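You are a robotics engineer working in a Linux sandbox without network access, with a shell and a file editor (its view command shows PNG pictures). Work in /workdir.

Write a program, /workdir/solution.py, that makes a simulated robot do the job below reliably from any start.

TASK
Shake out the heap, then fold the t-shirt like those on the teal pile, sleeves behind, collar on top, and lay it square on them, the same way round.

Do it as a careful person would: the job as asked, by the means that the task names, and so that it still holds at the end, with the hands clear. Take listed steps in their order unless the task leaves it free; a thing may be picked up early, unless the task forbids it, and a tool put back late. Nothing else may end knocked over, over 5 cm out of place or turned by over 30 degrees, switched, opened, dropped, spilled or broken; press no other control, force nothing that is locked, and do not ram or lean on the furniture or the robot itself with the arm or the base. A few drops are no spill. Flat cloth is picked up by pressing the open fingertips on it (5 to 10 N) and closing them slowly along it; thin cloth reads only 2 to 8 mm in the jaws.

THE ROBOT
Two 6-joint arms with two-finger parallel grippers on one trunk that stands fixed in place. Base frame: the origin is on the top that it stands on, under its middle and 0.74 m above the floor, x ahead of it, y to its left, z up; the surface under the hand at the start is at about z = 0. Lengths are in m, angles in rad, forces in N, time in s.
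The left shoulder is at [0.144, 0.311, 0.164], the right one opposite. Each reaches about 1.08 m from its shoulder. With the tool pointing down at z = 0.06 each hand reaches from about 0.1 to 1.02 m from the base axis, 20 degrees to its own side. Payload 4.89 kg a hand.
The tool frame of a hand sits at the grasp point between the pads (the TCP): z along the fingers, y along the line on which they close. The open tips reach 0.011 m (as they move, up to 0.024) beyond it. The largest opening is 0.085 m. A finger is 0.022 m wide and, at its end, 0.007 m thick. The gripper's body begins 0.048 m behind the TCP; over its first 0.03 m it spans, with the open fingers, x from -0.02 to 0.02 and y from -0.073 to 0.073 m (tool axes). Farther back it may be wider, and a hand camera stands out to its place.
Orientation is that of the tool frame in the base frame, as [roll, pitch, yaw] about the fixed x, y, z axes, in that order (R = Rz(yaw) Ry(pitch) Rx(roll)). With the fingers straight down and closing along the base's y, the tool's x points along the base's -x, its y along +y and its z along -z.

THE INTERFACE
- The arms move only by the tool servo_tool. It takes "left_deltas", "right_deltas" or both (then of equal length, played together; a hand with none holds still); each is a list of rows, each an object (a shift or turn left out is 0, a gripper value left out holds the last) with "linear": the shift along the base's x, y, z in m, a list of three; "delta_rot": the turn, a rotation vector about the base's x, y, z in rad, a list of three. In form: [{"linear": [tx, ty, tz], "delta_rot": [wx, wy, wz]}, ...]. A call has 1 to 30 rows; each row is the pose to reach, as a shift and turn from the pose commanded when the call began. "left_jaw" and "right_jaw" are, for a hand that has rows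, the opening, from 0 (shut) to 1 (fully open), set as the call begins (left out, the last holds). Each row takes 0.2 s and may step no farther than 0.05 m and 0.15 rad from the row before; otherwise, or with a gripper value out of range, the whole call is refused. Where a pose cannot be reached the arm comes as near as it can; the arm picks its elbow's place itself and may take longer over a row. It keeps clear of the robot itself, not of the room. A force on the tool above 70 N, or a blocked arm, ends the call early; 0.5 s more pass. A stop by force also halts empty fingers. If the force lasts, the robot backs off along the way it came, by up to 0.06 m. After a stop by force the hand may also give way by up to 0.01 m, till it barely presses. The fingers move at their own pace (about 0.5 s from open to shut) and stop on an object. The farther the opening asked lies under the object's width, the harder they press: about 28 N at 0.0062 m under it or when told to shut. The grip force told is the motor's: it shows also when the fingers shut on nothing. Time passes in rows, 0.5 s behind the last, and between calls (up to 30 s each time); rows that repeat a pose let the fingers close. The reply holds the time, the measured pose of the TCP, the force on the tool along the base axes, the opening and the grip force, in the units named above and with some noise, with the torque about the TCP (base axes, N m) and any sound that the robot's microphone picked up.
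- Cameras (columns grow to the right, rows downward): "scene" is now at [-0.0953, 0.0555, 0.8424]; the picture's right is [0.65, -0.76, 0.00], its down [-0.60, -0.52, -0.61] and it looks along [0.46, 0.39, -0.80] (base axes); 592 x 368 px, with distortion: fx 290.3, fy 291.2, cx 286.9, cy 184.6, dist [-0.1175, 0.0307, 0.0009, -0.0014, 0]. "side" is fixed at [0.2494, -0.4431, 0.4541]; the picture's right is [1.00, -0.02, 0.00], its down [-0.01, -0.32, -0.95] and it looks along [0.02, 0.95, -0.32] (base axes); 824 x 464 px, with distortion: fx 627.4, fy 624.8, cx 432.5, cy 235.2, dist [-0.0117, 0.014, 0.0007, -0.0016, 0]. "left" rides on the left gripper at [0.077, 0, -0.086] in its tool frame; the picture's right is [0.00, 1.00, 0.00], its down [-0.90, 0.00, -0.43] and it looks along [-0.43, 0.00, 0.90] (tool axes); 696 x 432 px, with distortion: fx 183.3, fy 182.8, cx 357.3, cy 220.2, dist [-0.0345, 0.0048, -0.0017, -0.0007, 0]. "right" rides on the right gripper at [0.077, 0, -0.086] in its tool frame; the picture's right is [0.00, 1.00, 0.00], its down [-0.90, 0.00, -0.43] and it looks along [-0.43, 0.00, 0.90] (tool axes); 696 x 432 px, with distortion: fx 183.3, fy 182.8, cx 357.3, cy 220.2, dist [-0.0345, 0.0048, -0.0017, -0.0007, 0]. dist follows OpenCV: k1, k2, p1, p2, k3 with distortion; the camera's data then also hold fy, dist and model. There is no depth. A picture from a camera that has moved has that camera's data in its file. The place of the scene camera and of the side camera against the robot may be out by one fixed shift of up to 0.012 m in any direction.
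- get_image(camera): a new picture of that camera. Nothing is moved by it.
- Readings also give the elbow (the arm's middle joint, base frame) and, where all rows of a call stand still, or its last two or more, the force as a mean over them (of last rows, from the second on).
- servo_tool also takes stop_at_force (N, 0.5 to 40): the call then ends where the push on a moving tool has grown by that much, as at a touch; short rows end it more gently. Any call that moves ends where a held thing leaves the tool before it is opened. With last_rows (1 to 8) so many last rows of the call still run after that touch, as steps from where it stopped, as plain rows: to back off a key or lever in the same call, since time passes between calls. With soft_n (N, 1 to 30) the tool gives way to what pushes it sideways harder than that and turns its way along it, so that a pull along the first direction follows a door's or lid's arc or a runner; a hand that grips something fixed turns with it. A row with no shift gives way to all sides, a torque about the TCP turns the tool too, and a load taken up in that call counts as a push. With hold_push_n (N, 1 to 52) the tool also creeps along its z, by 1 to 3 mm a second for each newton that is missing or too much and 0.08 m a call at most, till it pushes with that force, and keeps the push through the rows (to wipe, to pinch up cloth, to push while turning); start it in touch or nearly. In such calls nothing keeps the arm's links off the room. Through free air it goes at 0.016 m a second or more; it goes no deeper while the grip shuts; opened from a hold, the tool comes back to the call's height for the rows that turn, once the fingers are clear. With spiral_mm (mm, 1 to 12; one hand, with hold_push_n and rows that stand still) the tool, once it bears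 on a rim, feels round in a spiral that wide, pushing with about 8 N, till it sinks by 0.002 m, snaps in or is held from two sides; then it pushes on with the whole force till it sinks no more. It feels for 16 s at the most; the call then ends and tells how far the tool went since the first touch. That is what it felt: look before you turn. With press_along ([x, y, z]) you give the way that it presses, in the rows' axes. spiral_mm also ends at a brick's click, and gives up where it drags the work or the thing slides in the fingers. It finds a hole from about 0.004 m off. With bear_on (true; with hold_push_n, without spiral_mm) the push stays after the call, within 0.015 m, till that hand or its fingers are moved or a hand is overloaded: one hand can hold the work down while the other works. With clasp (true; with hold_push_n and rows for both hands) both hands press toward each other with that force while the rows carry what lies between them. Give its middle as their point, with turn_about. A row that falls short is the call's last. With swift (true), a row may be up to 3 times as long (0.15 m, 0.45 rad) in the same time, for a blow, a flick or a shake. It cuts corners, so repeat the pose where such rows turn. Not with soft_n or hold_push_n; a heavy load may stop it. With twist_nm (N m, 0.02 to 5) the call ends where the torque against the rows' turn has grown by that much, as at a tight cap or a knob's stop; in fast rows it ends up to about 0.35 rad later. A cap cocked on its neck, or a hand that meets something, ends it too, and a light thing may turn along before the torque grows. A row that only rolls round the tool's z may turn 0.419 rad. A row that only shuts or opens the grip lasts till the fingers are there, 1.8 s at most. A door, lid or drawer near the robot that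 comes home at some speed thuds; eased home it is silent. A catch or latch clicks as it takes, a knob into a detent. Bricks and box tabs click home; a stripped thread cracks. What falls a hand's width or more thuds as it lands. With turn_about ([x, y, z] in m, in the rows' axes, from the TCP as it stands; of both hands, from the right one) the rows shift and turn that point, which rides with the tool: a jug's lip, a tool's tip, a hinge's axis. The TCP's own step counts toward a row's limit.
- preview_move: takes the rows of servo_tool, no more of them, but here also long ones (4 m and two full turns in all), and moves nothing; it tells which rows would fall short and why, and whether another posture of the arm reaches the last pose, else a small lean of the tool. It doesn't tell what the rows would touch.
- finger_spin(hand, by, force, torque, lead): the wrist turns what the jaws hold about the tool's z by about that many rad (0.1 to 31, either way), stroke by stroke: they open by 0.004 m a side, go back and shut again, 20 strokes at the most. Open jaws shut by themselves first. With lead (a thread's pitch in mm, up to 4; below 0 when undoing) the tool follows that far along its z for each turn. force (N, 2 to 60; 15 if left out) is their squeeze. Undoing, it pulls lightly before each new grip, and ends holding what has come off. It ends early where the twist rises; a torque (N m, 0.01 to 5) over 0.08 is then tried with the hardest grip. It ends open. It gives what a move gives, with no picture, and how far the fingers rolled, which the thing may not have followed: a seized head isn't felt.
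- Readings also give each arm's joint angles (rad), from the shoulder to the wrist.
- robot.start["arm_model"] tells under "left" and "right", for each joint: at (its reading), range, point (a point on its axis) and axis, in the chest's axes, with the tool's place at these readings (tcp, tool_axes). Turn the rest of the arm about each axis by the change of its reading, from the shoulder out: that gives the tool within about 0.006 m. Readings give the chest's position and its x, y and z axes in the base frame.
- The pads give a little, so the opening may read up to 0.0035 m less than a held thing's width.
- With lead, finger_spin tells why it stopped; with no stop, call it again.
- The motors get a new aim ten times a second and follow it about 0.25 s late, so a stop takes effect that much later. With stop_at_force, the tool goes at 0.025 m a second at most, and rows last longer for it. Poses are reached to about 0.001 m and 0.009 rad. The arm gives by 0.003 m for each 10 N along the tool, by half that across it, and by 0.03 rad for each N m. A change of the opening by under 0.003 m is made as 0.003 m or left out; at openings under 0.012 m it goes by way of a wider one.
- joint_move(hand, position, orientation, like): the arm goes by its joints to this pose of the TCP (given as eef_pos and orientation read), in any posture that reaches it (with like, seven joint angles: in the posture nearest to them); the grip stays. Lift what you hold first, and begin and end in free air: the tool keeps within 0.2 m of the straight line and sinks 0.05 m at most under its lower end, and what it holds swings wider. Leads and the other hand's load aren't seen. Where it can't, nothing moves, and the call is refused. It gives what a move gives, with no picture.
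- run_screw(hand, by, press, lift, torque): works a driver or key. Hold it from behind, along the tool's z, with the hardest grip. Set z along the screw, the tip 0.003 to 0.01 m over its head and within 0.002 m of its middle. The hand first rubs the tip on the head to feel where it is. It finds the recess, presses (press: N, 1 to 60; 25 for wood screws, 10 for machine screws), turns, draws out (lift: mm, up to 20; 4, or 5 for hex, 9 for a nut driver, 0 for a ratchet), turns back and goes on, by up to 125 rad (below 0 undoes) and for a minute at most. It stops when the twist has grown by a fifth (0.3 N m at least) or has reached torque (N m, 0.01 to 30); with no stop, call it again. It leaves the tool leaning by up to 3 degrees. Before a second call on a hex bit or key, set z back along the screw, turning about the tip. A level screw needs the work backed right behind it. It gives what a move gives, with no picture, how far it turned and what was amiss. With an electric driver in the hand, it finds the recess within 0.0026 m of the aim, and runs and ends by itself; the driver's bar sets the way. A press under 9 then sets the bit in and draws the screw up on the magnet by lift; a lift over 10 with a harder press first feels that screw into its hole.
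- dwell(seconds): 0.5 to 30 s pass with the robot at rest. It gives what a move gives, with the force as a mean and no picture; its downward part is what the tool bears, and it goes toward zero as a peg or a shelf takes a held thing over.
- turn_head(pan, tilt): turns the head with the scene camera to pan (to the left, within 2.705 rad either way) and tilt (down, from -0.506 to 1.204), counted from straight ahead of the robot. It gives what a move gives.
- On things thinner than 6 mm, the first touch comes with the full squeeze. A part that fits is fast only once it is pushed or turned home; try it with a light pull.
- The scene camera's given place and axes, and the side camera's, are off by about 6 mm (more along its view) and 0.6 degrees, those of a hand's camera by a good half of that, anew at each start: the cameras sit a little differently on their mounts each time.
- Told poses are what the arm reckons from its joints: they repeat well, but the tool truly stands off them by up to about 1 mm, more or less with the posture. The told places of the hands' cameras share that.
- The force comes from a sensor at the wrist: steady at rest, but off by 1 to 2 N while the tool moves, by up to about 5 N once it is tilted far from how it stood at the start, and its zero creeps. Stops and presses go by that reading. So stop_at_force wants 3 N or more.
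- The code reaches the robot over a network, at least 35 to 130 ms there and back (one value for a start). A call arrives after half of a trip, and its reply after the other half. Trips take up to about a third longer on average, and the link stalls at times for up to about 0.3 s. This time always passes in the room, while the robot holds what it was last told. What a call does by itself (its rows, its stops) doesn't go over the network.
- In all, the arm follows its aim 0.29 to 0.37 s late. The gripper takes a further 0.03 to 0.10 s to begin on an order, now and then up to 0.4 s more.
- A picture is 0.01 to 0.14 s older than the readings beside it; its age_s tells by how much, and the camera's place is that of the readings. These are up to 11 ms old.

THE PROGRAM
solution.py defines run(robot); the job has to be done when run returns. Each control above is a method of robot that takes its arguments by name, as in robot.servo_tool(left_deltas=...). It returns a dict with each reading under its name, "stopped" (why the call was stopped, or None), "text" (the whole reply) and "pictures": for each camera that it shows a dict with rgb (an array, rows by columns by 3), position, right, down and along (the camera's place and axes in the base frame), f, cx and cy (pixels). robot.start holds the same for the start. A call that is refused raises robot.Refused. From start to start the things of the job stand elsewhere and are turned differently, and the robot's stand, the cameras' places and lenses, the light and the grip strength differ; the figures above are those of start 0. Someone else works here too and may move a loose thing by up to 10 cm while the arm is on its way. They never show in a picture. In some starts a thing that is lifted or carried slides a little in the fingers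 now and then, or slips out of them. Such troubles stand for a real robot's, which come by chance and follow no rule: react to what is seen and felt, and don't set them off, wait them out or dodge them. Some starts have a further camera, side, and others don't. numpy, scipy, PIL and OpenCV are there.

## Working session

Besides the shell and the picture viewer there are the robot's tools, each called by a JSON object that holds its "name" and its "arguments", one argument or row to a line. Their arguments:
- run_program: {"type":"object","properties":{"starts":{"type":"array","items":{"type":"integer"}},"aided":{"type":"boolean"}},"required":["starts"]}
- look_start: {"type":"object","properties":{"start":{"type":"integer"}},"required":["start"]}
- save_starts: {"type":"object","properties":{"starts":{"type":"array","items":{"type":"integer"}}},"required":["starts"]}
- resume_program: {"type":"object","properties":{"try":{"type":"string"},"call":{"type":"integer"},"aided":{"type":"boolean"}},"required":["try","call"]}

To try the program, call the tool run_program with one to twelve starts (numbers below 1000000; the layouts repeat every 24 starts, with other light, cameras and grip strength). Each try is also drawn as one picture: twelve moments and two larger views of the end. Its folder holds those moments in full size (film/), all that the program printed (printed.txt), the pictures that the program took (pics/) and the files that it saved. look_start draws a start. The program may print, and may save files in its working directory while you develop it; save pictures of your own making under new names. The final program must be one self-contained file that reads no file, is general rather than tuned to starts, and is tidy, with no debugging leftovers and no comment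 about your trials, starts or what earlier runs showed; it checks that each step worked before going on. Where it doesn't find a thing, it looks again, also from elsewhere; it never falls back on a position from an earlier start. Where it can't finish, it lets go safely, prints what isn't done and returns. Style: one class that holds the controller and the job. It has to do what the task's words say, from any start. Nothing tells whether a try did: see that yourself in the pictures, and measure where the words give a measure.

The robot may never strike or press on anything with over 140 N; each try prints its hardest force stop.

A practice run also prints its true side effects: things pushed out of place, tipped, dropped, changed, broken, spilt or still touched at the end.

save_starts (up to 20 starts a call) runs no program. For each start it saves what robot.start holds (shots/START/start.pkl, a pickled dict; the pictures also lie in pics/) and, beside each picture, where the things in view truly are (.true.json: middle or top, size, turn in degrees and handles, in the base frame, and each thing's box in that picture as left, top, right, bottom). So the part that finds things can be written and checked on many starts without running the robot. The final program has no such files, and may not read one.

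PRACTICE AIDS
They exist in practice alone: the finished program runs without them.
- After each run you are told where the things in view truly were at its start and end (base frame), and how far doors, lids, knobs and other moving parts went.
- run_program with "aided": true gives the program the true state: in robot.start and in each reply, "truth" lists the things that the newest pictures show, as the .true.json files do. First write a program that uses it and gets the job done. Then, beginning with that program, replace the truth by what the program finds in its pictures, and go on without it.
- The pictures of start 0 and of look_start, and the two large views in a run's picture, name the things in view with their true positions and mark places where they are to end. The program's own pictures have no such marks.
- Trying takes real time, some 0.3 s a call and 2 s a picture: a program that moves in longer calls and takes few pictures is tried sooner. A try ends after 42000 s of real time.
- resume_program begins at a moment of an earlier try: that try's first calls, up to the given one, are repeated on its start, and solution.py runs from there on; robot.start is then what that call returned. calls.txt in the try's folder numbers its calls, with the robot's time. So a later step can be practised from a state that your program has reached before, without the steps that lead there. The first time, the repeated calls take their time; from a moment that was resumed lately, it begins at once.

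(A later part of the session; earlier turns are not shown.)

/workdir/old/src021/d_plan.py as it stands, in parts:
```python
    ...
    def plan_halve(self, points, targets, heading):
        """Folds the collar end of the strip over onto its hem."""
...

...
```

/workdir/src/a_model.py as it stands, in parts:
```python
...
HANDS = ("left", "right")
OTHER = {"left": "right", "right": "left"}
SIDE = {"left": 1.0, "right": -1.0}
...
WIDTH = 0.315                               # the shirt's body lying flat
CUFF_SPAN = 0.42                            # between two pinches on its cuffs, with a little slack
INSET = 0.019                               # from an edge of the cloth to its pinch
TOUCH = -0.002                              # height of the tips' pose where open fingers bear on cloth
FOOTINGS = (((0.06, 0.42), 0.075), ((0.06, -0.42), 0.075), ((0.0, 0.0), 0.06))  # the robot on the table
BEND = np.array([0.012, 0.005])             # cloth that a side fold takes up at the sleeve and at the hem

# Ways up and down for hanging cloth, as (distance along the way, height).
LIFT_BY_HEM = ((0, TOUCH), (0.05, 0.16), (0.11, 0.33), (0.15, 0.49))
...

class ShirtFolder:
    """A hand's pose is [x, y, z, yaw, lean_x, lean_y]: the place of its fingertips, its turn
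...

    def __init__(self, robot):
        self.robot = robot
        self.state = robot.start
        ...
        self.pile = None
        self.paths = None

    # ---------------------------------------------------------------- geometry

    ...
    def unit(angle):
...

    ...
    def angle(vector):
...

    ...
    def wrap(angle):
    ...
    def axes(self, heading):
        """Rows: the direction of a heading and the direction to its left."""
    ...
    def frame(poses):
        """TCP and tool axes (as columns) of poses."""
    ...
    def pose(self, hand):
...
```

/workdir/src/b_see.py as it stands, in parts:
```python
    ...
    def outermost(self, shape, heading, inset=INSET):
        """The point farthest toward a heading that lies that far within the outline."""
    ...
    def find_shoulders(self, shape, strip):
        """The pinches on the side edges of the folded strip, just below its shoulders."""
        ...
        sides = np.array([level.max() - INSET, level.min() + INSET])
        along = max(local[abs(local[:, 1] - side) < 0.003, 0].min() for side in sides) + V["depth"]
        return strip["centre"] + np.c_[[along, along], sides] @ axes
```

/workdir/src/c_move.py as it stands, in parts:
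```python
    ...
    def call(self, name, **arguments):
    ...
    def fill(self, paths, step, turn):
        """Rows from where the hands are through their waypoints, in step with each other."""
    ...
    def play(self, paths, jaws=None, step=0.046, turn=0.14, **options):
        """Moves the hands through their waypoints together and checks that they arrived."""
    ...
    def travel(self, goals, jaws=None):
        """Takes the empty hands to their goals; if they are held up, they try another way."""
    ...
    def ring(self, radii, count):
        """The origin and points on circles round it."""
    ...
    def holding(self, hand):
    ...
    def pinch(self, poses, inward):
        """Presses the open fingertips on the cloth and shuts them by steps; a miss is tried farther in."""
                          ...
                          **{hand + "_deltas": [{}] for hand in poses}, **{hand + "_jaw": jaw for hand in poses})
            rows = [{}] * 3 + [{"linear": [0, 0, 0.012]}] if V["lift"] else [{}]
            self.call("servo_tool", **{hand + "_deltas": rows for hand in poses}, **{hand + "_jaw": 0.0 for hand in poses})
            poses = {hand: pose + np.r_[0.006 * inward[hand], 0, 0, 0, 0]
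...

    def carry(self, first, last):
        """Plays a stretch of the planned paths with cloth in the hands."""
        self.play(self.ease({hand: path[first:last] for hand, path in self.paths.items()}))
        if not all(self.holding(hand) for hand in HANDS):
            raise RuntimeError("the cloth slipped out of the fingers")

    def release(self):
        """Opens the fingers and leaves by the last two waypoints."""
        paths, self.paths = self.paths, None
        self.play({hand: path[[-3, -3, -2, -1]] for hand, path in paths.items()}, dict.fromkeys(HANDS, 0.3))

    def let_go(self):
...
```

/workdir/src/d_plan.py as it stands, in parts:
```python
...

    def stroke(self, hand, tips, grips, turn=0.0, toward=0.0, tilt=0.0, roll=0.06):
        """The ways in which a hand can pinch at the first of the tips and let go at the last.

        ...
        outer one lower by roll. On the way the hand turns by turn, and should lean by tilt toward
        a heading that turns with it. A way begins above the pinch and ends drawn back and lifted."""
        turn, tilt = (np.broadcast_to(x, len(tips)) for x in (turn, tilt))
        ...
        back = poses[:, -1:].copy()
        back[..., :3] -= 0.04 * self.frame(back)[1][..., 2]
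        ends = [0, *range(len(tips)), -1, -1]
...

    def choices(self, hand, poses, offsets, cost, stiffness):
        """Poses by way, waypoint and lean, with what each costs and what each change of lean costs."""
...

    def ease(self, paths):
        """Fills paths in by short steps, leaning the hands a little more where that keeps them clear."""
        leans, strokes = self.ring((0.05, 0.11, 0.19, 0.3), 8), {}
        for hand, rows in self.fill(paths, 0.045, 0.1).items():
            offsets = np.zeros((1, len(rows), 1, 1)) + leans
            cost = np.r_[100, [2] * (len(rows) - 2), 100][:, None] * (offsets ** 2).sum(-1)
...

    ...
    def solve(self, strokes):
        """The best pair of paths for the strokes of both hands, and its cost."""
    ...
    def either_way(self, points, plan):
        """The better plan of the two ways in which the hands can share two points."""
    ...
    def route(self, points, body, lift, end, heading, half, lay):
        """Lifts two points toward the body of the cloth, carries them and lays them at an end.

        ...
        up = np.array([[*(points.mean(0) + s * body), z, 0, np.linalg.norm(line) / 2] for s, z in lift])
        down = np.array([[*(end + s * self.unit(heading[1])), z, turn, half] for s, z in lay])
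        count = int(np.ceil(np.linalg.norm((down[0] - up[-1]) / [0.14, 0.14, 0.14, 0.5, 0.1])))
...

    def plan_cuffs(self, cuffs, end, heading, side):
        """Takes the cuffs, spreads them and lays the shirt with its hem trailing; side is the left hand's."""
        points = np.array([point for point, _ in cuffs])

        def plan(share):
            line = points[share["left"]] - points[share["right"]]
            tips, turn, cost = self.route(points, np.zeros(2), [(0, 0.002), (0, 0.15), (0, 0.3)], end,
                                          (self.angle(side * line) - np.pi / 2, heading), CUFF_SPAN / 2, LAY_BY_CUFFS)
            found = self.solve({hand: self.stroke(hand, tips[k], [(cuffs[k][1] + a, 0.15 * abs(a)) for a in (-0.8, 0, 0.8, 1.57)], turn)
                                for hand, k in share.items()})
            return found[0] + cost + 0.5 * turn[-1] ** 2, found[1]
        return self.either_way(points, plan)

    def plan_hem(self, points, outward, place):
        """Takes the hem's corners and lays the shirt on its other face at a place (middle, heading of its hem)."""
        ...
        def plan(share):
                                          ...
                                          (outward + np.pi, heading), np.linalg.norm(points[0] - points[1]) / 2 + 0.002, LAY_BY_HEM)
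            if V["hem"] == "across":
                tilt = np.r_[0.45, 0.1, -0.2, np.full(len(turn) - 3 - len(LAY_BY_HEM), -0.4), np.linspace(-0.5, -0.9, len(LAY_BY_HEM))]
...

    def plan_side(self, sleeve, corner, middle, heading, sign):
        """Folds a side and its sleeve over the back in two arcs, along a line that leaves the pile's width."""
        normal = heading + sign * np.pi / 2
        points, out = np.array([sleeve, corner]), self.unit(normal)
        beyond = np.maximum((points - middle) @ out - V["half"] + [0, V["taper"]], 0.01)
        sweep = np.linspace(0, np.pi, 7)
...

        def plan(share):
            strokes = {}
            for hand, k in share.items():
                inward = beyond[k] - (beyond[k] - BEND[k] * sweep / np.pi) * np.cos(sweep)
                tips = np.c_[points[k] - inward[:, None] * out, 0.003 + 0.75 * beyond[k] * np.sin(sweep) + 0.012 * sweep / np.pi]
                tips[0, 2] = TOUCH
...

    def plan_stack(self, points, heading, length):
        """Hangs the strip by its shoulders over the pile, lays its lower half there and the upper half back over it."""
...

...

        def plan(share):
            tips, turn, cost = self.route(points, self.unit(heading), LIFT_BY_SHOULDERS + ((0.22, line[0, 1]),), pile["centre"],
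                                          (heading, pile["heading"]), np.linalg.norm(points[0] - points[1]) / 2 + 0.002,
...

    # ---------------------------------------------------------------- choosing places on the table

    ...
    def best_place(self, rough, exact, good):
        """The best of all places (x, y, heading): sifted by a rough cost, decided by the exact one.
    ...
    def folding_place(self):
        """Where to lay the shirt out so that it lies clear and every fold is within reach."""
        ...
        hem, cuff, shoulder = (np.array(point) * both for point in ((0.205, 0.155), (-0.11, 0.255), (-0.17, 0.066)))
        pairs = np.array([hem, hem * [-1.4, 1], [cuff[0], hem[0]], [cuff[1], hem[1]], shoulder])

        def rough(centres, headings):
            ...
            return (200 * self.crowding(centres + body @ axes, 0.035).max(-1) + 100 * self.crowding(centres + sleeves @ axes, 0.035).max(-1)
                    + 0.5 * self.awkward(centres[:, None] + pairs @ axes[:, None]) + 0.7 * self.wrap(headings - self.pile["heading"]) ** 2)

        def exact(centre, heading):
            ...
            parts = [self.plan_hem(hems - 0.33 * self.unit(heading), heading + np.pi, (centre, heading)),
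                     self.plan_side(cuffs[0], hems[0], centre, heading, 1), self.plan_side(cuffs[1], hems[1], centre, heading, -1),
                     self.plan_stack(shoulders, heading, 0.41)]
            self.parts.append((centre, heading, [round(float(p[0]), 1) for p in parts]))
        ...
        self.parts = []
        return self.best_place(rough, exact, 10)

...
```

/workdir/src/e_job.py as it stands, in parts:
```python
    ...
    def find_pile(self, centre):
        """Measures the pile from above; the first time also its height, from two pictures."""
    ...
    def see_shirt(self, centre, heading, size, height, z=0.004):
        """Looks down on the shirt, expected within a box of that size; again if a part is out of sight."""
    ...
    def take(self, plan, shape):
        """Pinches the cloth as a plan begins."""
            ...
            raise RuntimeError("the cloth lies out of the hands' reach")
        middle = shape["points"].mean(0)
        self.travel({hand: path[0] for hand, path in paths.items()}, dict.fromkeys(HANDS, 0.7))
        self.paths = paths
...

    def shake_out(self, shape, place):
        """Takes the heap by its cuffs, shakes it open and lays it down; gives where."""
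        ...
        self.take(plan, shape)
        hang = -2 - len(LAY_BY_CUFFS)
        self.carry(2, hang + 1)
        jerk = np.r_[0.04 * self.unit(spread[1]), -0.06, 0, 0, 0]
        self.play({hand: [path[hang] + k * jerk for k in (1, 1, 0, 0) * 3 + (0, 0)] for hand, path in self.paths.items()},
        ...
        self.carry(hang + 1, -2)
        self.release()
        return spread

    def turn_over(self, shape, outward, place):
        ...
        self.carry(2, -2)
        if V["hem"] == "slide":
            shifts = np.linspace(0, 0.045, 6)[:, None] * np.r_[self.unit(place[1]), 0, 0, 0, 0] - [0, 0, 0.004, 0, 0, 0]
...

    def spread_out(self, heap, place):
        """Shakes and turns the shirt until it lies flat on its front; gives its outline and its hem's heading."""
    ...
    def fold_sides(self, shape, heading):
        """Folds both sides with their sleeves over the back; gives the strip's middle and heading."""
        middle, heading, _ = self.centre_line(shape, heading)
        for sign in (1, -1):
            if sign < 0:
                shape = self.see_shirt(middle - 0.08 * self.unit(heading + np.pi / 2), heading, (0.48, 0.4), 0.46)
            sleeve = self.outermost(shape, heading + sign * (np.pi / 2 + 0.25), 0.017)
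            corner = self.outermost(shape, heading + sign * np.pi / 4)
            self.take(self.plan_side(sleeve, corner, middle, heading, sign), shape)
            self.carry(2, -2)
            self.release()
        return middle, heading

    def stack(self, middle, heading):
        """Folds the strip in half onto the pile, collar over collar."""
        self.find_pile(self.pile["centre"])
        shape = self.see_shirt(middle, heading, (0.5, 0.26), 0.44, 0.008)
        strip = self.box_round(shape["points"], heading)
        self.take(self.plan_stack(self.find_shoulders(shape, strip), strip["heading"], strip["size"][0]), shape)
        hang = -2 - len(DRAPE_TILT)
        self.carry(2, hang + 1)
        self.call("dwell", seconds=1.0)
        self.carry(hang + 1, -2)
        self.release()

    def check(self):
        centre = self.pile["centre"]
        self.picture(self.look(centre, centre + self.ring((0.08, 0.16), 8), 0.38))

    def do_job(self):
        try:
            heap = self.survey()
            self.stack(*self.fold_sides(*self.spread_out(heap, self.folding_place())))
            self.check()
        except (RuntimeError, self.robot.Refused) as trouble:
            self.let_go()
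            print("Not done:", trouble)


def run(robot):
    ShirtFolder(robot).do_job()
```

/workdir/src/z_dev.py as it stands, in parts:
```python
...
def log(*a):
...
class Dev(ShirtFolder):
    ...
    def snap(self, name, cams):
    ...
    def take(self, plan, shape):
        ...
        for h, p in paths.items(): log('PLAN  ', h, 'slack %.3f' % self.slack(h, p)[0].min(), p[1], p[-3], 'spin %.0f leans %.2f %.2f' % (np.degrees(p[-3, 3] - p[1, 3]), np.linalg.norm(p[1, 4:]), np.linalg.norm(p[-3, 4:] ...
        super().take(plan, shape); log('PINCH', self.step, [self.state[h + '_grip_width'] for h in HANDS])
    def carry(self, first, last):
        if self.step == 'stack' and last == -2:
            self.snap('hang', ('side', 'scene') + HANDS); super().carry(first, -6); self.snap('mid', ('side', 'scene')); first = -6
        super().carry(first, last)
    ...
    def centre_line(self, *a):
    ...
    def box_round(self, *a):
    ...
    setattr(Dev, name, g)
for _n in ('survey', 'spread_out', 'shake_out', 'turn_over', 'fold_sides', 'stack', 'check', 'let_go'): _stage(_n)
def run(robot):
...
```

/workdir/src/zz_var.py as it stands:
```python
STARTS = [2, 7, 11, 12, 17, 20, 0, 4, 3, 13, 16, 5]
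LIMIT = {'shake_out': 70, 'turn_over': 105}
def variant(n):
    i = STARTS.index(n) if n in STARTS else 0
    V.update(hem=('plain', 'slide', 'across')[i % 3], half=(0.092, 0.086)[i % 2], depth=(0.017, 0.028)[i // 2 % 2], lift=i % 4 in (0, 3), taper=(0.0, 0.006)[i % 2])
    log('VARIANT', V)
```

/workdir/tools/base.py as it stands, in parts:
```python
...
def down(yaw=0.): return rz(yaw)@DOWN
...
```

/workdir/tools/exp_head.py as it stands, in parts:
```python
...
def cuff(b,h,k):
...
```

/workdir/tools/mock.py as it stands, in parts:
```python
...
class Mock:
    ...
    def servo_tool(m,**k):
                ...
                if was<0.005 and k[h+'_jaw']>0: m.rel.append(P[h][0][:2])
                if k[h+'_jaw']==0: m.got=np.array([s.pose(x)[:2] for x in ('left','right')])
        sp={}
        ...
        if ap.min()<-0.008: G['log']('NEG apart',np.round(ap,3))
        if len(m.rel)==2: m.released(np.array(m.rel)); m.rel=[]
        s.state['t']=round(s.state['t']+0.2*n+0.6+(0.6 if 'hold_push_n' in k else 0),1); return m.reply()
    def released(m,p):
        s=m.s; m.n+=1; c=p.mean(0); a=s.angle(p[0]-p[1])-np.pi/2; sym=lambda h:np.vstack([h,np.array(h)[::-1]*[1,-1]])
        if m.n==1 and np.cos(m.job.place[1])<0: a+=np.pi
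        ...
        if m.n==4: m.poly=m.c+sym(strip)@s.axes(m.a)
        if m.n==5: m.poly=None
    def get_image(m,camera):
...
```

View /workdir/view/a.png

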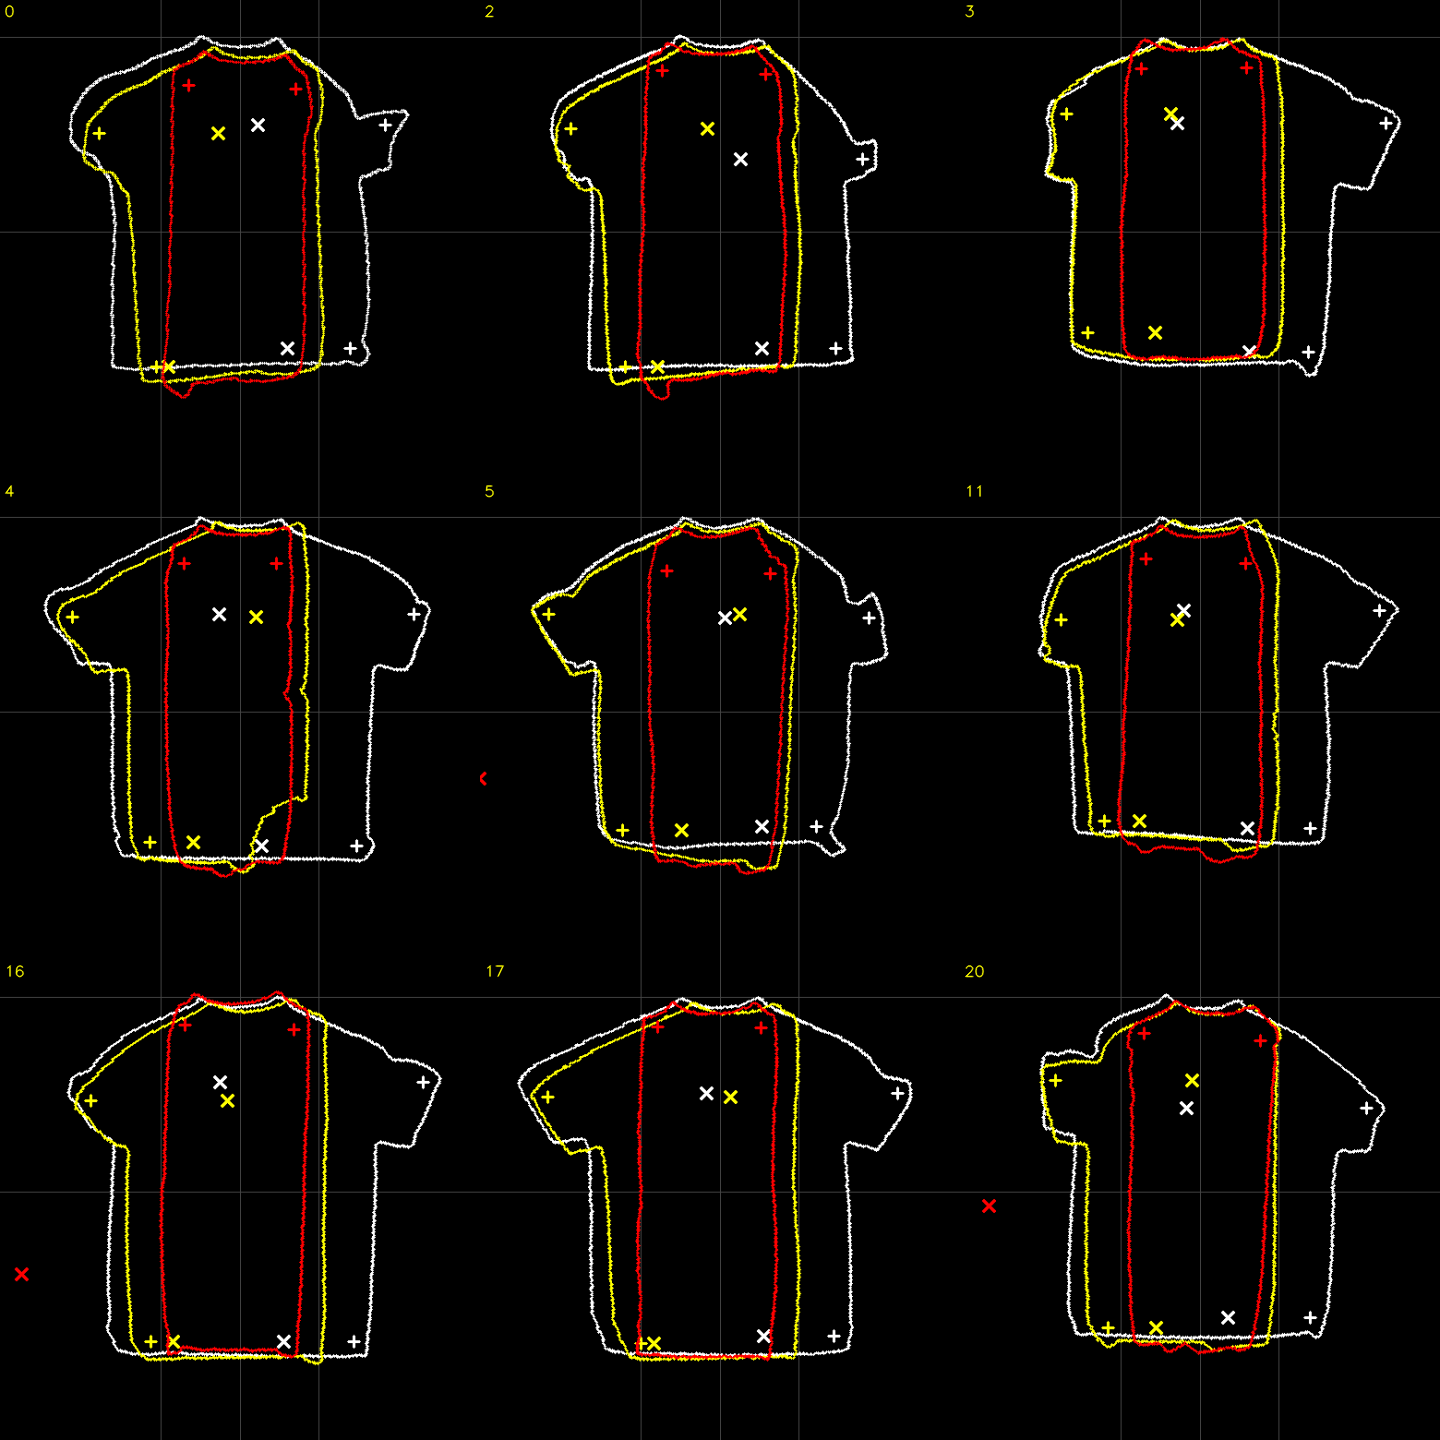

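```bash
cd /workdir; python3 - <<'EOF'
def sub(f,a,b,n=1):
    s=open(f).read(); assert a in s,(f,a); open(f,'w').write(s.replace(a,b) if n==0 else s.replace(a,b,n))
def between(f,a,b,new):
    s=open(f).read(); i=s.index(a); j=s.index(b,i) if b else len(s); open(f,'w').write(s[:i]+new+s[j:])
A,B,C,D,E=['src/'+x for x in ('a_model.py','b_see.py','c_move.py','d_plan.py','e_job.py')]
sub(A,'CUFF_SPAN = 0.42                            # between two pinches on its cuffs, with a little slack\n','CUFF_SPAN = (0.30, 0.39)                    # between two pinches on its cuffs: surely slack, and about taut\n')
sub(A,'BEND = np.array([0.012, 0.005])             # cloth that a side fold takes up at the sleeve and at the hem\n',
'''BEND = np.array([0.012, 0.005])             # cloth that a side fold takes up at the sleeve and at the hem
DRAG = np.array([0.017, 0.022])             # how far shutting fingers draw the shirt toward them there
''')
between(A,'LIFT_BY_SHOULDERS','class ShirtFolder','''LIFT_BY_FOLD = ((0, TOUCH), (0.035, 0.08), (0.1, 0.16), (0.17, 0.24), (0.18, 0.31))
LAY_BY_CUFFS = ((-0.34, 0.40), (-0.34, 0.40), (-0.34, 0.29), (-0.22, 0.17), (-0.11, 0.105), (0, 0.04))
LAY_BY_HEM = ((-0.47, 0.49), (-0.47, 0.43), (-0.33, 0.27), (-0.235, 0.185), (-0.14, 0.10), (-0.04, 0.03), (0, 0.012))
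LAY_BY_FOLD = ((-0.215, 0.27), (-0.21, 0.205), (-0.16, 0.15), (-0.095, 0.09), (-0.04, 0.045), (0, 0.018))

V = {"carry": "one", "roll": 0.15, "arc": 0.6}


''')
sub(A,'        self.paths = None\n','        self.paths = None\n        self.busy = ()\n')
sub(B,'+ V["depth"]','+ 0.02')
s=open(B).read()+'''
    def fold_edge(self, shape, middle, heading, stations):
        """How far the left edge of a shape lies from a centre line, at stations along that line."""
        local = (shape["points"] - middle) @ self.axes(heading).T
        along = np.linspace(local[:, 0].min() + 0.08, local[:, 0].max() - 0.06, 12)
        edge = [local[abs(local[:, 0] - s) < 0.005, 1].max() for s in along]
        return np.polyval(np.polyfit(along, edge, 1), stations)

    def measure_packet(self, shape, heading):
        """The middle of the halved shirt's fold, the heading from there to its collar, its length and its width."""
        for _ in range(2):
            local = shape["points"] @ self.axes(heading).T
            near = local[abs(local[:, 0] - local[:, 0].min() - 0.05) < 0.02, 1]
            across = np.linspace(near.min() + 0.025, near.max() - 0.025, 9)
            slope, offset = np.polyfit(across, [local[abs(local[:, 1] - s) < 0.004, 0].min() for s in across], 1)
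            fold = np.array([offset + slope * across[4], across[4]]) @ self.axes(heading)
            heading -= slope
        return fold, heading, ((shape["points"] - fold) @ self.unit(heading)).max(), np.ptp(near)
'''
open(B,'w').write(s)
sub(C,'< 0.018','< 0.025')
sub(C,'''            rows = [{}] * 3 + [{"linear": [0, 0, 0.012]}] if V["lift"] else [{}]
            self.call("servo_tool", **{hand + "_deltas": rows for hand in poses}''','''            self.call("servo_tool", **{hand + "_deltas": [{}] for hand in poses}''')
sub(C,'if not all(self.holding(hand) for hand in HANDS):','if not all(map(self.holding, self.busy)):')
sub(C,'''    def release(self):
        """Opens the fingers and leaves by the last two waypoints."""
        paths, self.paths = self.paths, None
        self.play({hand: path[[-3, -3, -2, -1]] for hand, path in paths.items()}, dict.fromkeys(HANDS, 0.3))
''','''    def draw_taut(self, slack):
        """Moves the hands apart by steps, from that waypoint toward the next, until the cloth pulls."""
        line = self.unit(self.angle(self.paths["left"][slack] - self.paths["right"][slack]))

        def tension():
            return np.subtract(self.state["right_ft_force"], self.state["left_ft_force"])[:2] @ line / 2
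        zero = tension()
        for share in np.arange(0.2, 1.5, 0.2):
            poses = {hand: path[slack] + min(share, 1) * (path[slack + 1] - path[slack]) for hand, path in self.paths.items()}
            for hand, path in self.paths.items():
                poses[hand][:2] = path[slack, :2] + share * (path[slack + 1, :2] - path[slack, :2])
            self.play({hand: [pose] for hand, pose in poses.items()})
            if tension() - zero > 1.5:
                break
        for hand, path in self.paths.items():
            path[slack + 1:, :2] += poses[hand][:2] - path[slack + 1, :2]

    def release(self, jaw=0.3):
        """Opens the fingers and leaves by the last two waypoints."""
        paths, self.paths = self.paths, None
        self.play({hand: paths[hand][[-3, -3, -2, -1]] for hand in self.busy}, dict.fromkeys(self.busy, jaw))
''')
sub(D,'tilt=0.0, roll=0.06):','tilt=0.0, roll=0.06, slide=None):')
sub(D,'ends drawn back and lifted."""','ends drawn back, or slid\n        along, and lifted."""')
sub(D,'back[..., :3] -= 0.04 * self.frame(back)[1][..., 2]','back[..., :3] += -0.04 * self.frame(back)[1][..., 2] if slide is None else slide')
sub(D,'''    def choices(self''','''    def resting(self, hand, count):
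        """The same for a hand that keeps out of the way for that many waypoints."""
        poses = np.array([[x, y * SIDE[hand], z, 0, 0, 0] for x, y, z in ((0.42, 0.45, 0.4), (0.3, 0.7, 0.4))])
        poses = np.repeat(poses[:, None, None], count, 1)
        return self.choices(hand, poses, poses[..., 4:], np.zeros(poses.shape[:-1]), 0)

    def choices(self''')
sub(D,'''        leans, strokes = self.ring((0.05, 0.11, 0.19, 0.3), 8), {}
        for hand, rows in self.fill(paths, 0.045, 0.1).items():
''','''        strokes = {}
        for hand, rows in self.fill(paths, 0.045, 0.1).items():
            leans = self.ring((0.05, 0.11, 0.19, 0.3) if hand in self.busy else (), 8)
''')
sub(D,'''turn, half] for s, z in lay])''','''turn, 0] for s, z in lay])
        down[:, 4] = half''')
sub(D,'''(self.angle(side * line) - np.pi / 2, heading), CUFF_SPAN / 2, LAY_BY_CUFFS)''','''(self.angle(side * line) - np.pi / 2, heading), spans / 2, LAY_BY_CUFFS)''')
sub(D,'''        points = np.array([point for point, _ in cuffs])
''','''        points = np.array([point for point, _ in cuffs])
        spans = np.repeat(CUFF_SPAN, (1, len(LAY_BY_CUFFS) - 1))
''')
between(D,'            if V["hem"] == "across":','            return found[0] + cost + 0.5 * turn[-1] ** 2, found[1]\n        return self.either_way(points, plan)\n\n    def plan_side',
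'''            unroll = np.r_[0.045 * self.unit(heading), -0.004]
            found = self.solve({hand: self.stroke(hand, tips[k], [(outward, 0)], turn, slide=unroll) for hand, k in share.items()})
''')
sub(D,'def plan_side(self, sleeve, corner, middle, heading, sign):','def plan_side(self, points, middle, heading, sign, line):')
sub(D,'''Folds a side and its sleeve over the back in two arcs, along a line that leaves the pile's width.''','Folds a side over the back by its sleeve and its hem, along a line that far from the middle at each.')
sub(D,'''        points, out = np.array([sleeve, corner]), self.unit(normal)
        beyond = np.maximum((points - middle) @ out - V["half"] + [0, V["taper"]], 0.01)''','''        out = self.unit(normal)
        beyond = np.maximum((points - middle) @ out - line, 0.01)''')
between(D,'    def plan_stack','    # ---------------------------------------------------------------- choosing','''    def plan_halve(self, points, heading, travel):
        """Takes the strip by its shoulders and turns them over toward the hem."""
        sweep = np.linspace(0, np.pi, 9)
        way = np.c_[travel / 2 * (1 - np.cos(sweep))[:, None] * self.unit(heading),
                    TOUCH + V["arc"] * travel / 2 * np.sin(sweep) + 0.022 * sweep / np.pi]
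        return self.either_way(points, lambda share: self.solve({
            hand: self.stroke(hand, np.r_[points[k], 0] + way, [(self.angle(points[k] - points[1 - k]), 0)], 0.0,
                              heading, -0.4 + 1.2 * sweep / np.pi, 0.15) for hand, k in share.items()}))

    def plan_stack(self, fold, heading, width):
        """Takes the packet by its fold and lays it on the pile, its collar landing first."""
        pile, across = self.pile, V["carry"] == "across"
        half = width / 2 - INSET if across else 0.06
        points = fold + np.array([[INSET, half], [INSET, -half]]) @ self.axes(heading)
        end = pile["centre"] - (pile["size"][0] / 2 - INSET - (0 if across else 0.012)) * self.unit(pile["heading"])
        tips, turn, cost = self.route(points, self.unit(heading), LIFT_BY_FOLD, end, (heading + np.pi, pile["heading"] + np.pi),
                                      half + 0.002 * across, np.add(LAY_BY_FOLD, [0, pile["top"]]))

        def plan(share):
            return self.solve({hand: self.stroke(hand, tips[k], [(self.angle(points[k] - points[1 - k]) if across else heading + np.pi, 0)],
                                                 turn, roll=V["roll"]) for hand, k in share.items()})

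        def single(hand):
            way = self.stroke(hand, np.mean(tips, 0), [(heading + np.pi, 0)], turn, roll=V["roll"])
            return self.solve({hand: way, OTHER[hand]: self.resting(OTHER[hand], len(turn) + 3)})
        total, paths = min(map(single, HANDS), key=lambda found: found[0]) if V["carry"] == "one" else self.either_way(points, plan)
        return total + cost + 0.1 * turn[-1] ** 2, paths

''')
sub(D,'''                     self.plan_side(cuffs[0], hems[0], centre, heading, 1), self.plan_side(cuffs[1], hems[1], centre, heading, -1),
                     self.plan_stack(shoulders, heading, 0.41)]''','''                     *(self.plan_side(np.array([cuffs[k], hems[k]]), centre, heading, 1 - 2 * k, 0.1) for k in (0, 1)),
                     self.plan_halve(shoulders, heading, 0.38), self.plan_stack(centre + 0.03 * self.unit(heading), heading, 0.19)]''')
sub(D,'+ 0.7 * self.wrap(headings - self.pile["heading"]) ** 2)','+ 0.3 * self.wrap(headings - self.pile["heading"]) ** 2)')
sub(D,'[cuff[1], hem[1]], shoulder])','[cuff[1], hem[1]], shoulder, shoulder * [-1.25, 1]])')
sub(D,'return self.best_place(rough, exact, 10)','return self.best_place(rough, exact, 7)')
between(E,'        middle = shape["points"].mean(0)\n        self.travel','    def shake_out','''        middle, busy = shape["points"].mean(0), [hand for hand, path in paths.items() if path[1, 2] < 0.1]
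        self.travel({hand: path[0] for hand, path in paths.items()}, dict.fromkeys(busy, 0.7))
        self.paths, self.busy = paths, busy
        self.pinch({hand: paths[hand][1] for hand in busy},
                   {hand: self.unit(self.angle(middle - paths[hand][1, :2])) for hand in busy})

''')
sub(E,'''        hang = -2 - len(LAY_BY_CUFFS)
        self.carry(2, hang + 1)
''','''        hang = -1 - len(LAY_BY_CUFFS)
        self.carry(2, hang)
        self.draw_taut(hang - 1)
''')
between(E,'        if V["hem"] == "slide":','        self.release()\n\n    def spread_out','')
between(E,'        middle, heading, _ = self.centre_line','    def check','''        middle, heading, _ = self.centre_line(shape, heading)
        widths = self.pile["size"][1] + np.array([0.008, -0.02])
        for sign in (1, -1):
            if sign < 0:
                shape = self.see_shirt(middle - 0.06 * self.unit(heading + np.pi / 2), heading, (0.48, 0.42), 0.46)
            points = np.array([self.outermost(shape, heading + sign * (np.pi / 2 + 0.25), 0.017),
                               self.outermost(shape, heading + sign * np.pi / 4)])
            stations = (points - middle) @ self.unit(heading)
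            line = DRAG + widths - (widths / 2 if sign > 0 else self.fold_edge(shape, middle, heading, stations))
            self.take(self.plan_side(points, middle, heading, sign, line), shape)
            self.carry(2, -2)
            self.release()
        return middle, heading

    def halve(self, middle, heading):
        """Folds the collar end over onto the hem; gives the packet's middle and heading."""
        shape = self.see_shirt(middle, heading, (0.5, 0.26), 0.44, 0.008)
        strip = self.box_round(shape["points"], heading)
        points, ahead, length = self.find_shoulders(shape, strip), self.unit(strip["heading"]), self.pile["size"][0]
        neck = strip["centre"] - strip["size"][0] / 2 * ahead
        self.take(self.plan_halve(points, strip["heading"], 2 * (length - (points[0] - neck) @ ahead) + 0.017), shape)
        self.carry(2, -2)
        self.release()
        return neck + 1.5 * length * ahead, strip["heading"]

    def stack(self, middle, heading):
        """Lays the packet on the pile, collar over collar."""
        self.find_pile(self.pile["centre"])
        shape = self.see_shirt(middle, heading, (0.3, 0.26), 0.38, 0.015)
        fold, heading, length, width = self.measure_packet(shape, heading)
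        self.take(self.plan_stack(fold, heading, width), shape)
        hang = -2 - len(LAY_BY_FOLD)
        self.carry(2, hang + 1)
        self.call("dwell", seconds=0.5)
        self.carry(hang + 1, -2)
        self.release(0.45)

''')
sub(E,'self.stack(*self.fold_sides(*self.spread_out(heap, self.folding_place())))','self.stack(*self.halve(*self.fold_sides(*self.spread_out(heap, self.folding_place()))))')
Z='src/z_dev.py'
sub(Z,"'fold_sides', 'stack'","'fold_sides', 'halve', 'stack'")
sub(Z,"super().carry(first, -6); self.snap('mid', ('side', 'scene')); first = -6","super().carry(first, -4); self.snap('mid', ('side', 'scene')); first = -4")
sub(Z,"""    def release(self):
        if self.step == 'stack': self.snap('down', ('side',) + HANDS)
        super().release()""","""    def release(self, *a):
        if self.step in ('stack', 'halve'): self.snap('down', ('side',) + tuple(self.busy))
        super().release(*a)
    def measure_packet(self, *a):
        r = super().measure_packet(*a); log('PACKET', r); return r""")
sub(Z,"log('PINCH', self.step, [self.state[h + '_grip_width'] for h in HANDS])","log('PINCH', self.step, [self.state[h + '_grip_width'] for h in self.busy])\n        if self.step == 'stack': self.snap('grip', ('side',) + tuple(self.busy))")
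open('src/zz_var.py','w').write('''STARTS = [2, 7, 11, 12, 17, 20, 0, 4, 3, 13, 16, 5]
LIMIT = {'shake_out': 90, 'turn_over': 130}
def variant(n):
    i = STARTS.index(n) if n in STARTS else 0
    V.update(carry=('one', 'along', 'across', 'one', 'along', 'across', 'one', 'one', 'along', 'one', 'across', 'along')[i], roll=(0.15, 0.3)[i % 2], arc=(0.55, 0.8)[i // 2 % 2])
    log('VARIANT', V)
''')
M='tools/mock.py'
sub(M,"        if len(m.rel)==2: m.released","        if m.rel: m.released")
sub(M,"a=s.angle(p[0]-p[1])-np.pi/2","a=s.angle(p[0]-p[-1])-np.pi/2")
sub(M,"        if m.n==5: m.poly=None","        if m.n==5: m.poly=m.c+sym([(.245,0),(.25,.05),(.225,.095),(.025,.09)])@s.axes(m.a); m.print=m.c+0.1*s.unit(m.a)\n        if m.n==6: m.poly=None")
sub(M,"m.got=np.array([s.pose(x)[:2] for x in ('left','right')])","m.got=np.array([s.pose(x)[:2] for x in m.job.busy])")
EOF
cat > tools/mk.sh <<'EOF'
export OMP_NUM_THREADS=1 OPENBLAS_NUM_THREADS=1; cd /workdir
a=(); b=(); i=0; for s in "$@"; do if ((i++%2)); then a+=($s); else b+=($s); fi; done
tools/py tools/mock.py ${a[@]} & tools/py tools/mock.py ${b[@]}; wait
for s in "$@"; do echo == $s $(grep -E "PLACE" /tmp/mock_start$s/log.txt | sed 's/np.float64//;s/array//')  $(grep -E "PLAN [a-z]" /tmp/mock_start$s/log.txt | awk '{print $4}');  grep -E "NEG|FAIL" /tmp/mock_start$s/log.txt | cut -c1-200; done
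EOF
bash tools/mk.sh 2 7 11 12 17 20 0 4 3 13 16 5
```

```text
2 t 129.3 cpu 11 released 6 {}
11 t 132.9 cpu 16 released 6 {}
17 t 131.5 cpu 19 released 6 {}
7 t 133.9 cpu 49 released 6 {}
0 t 129.7 cpu 12 released 6 {}
12 t 129.7 cpu 11 released 6 {}
20 t 126.1 cpu 13 released 6 {('shake_out', 'work'): -0.003}
3 t 137.5 cpu 26 released 6 {}
4 t 134.3 cpu 18 released 6 {}
13 t 133.9 cpu 13 released 6 {}
16 t 134.3 cpu 33 released 6 {}
5 t 131.3 cpu 36 released 6 {('fold_sides', 'free'): -0.014, ('fold_sides', 'work'): -0.004}
== 2 PLACE (([0.36, 0.14]), (0.6544984694978693)) 0.4 0.0 2.0 0.1 2.4 0.3
== 7 PLACE (([0.26, 0.14]), (-1.1780972450961746)) 2.8 4.7 0.7 0.2 6.2 5.0
== 11 PLACE (([0.4 , 0.04]), (-1.0471975511966)) 1.9 0.4 0.1 0.3 1.5 2.4
== 12 PLACE (([0.42, 0.1 ]), (0.9162978572970184)) 0.4 0.6 0.9 0.2 2.2 0.3
== 17 PLACE (([0.4, 0. ]), (-1.0471975511966)) 1.0 0.1 0.1 0.1 1.4 4.8
== 20 PLACE (([0.42, 0.02]), (-1.1780972450961746)) 2.3 0.4 0.1 0.1 1.4 1.9
== 0 PLACE (([0.38, 0.04]), (0.9162978572970184)) 1.3 1.1 0.1 0.7 3.0 0.1
== 4 PLACE (([ 0.38, -0.1 ]), (-0.9162978572970255)) 3.7 0.7 0.1 1.7 1.9 0.3
== 3 PLACE (([ 0.3 , -0.14]), (2.6179938779914878)) 0.9 1.7 2.8 0.1 3.2 3.0
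== 13 PLACE (([ 0.3 , -0.14]), (2.6179938779914878)) 1.2 1.5 2.9 0.2 3.2 0.1
== 16 PLACE (([ 0.3 , -0.16]), (2.6179938779914878)) 1.6 2.4 3.5 0.3 3.5 3.4
== 5 PLACE (([ 0.5 , -0.28]), (-2.879793265790644)) 0.8 1.8 24.1 0.6 6.5 1.8
NEG apart [ 0.078  0.086  0.061  0.042  0.108  0.185  0.148  0.082  0.036  0.027 -0.014]
```

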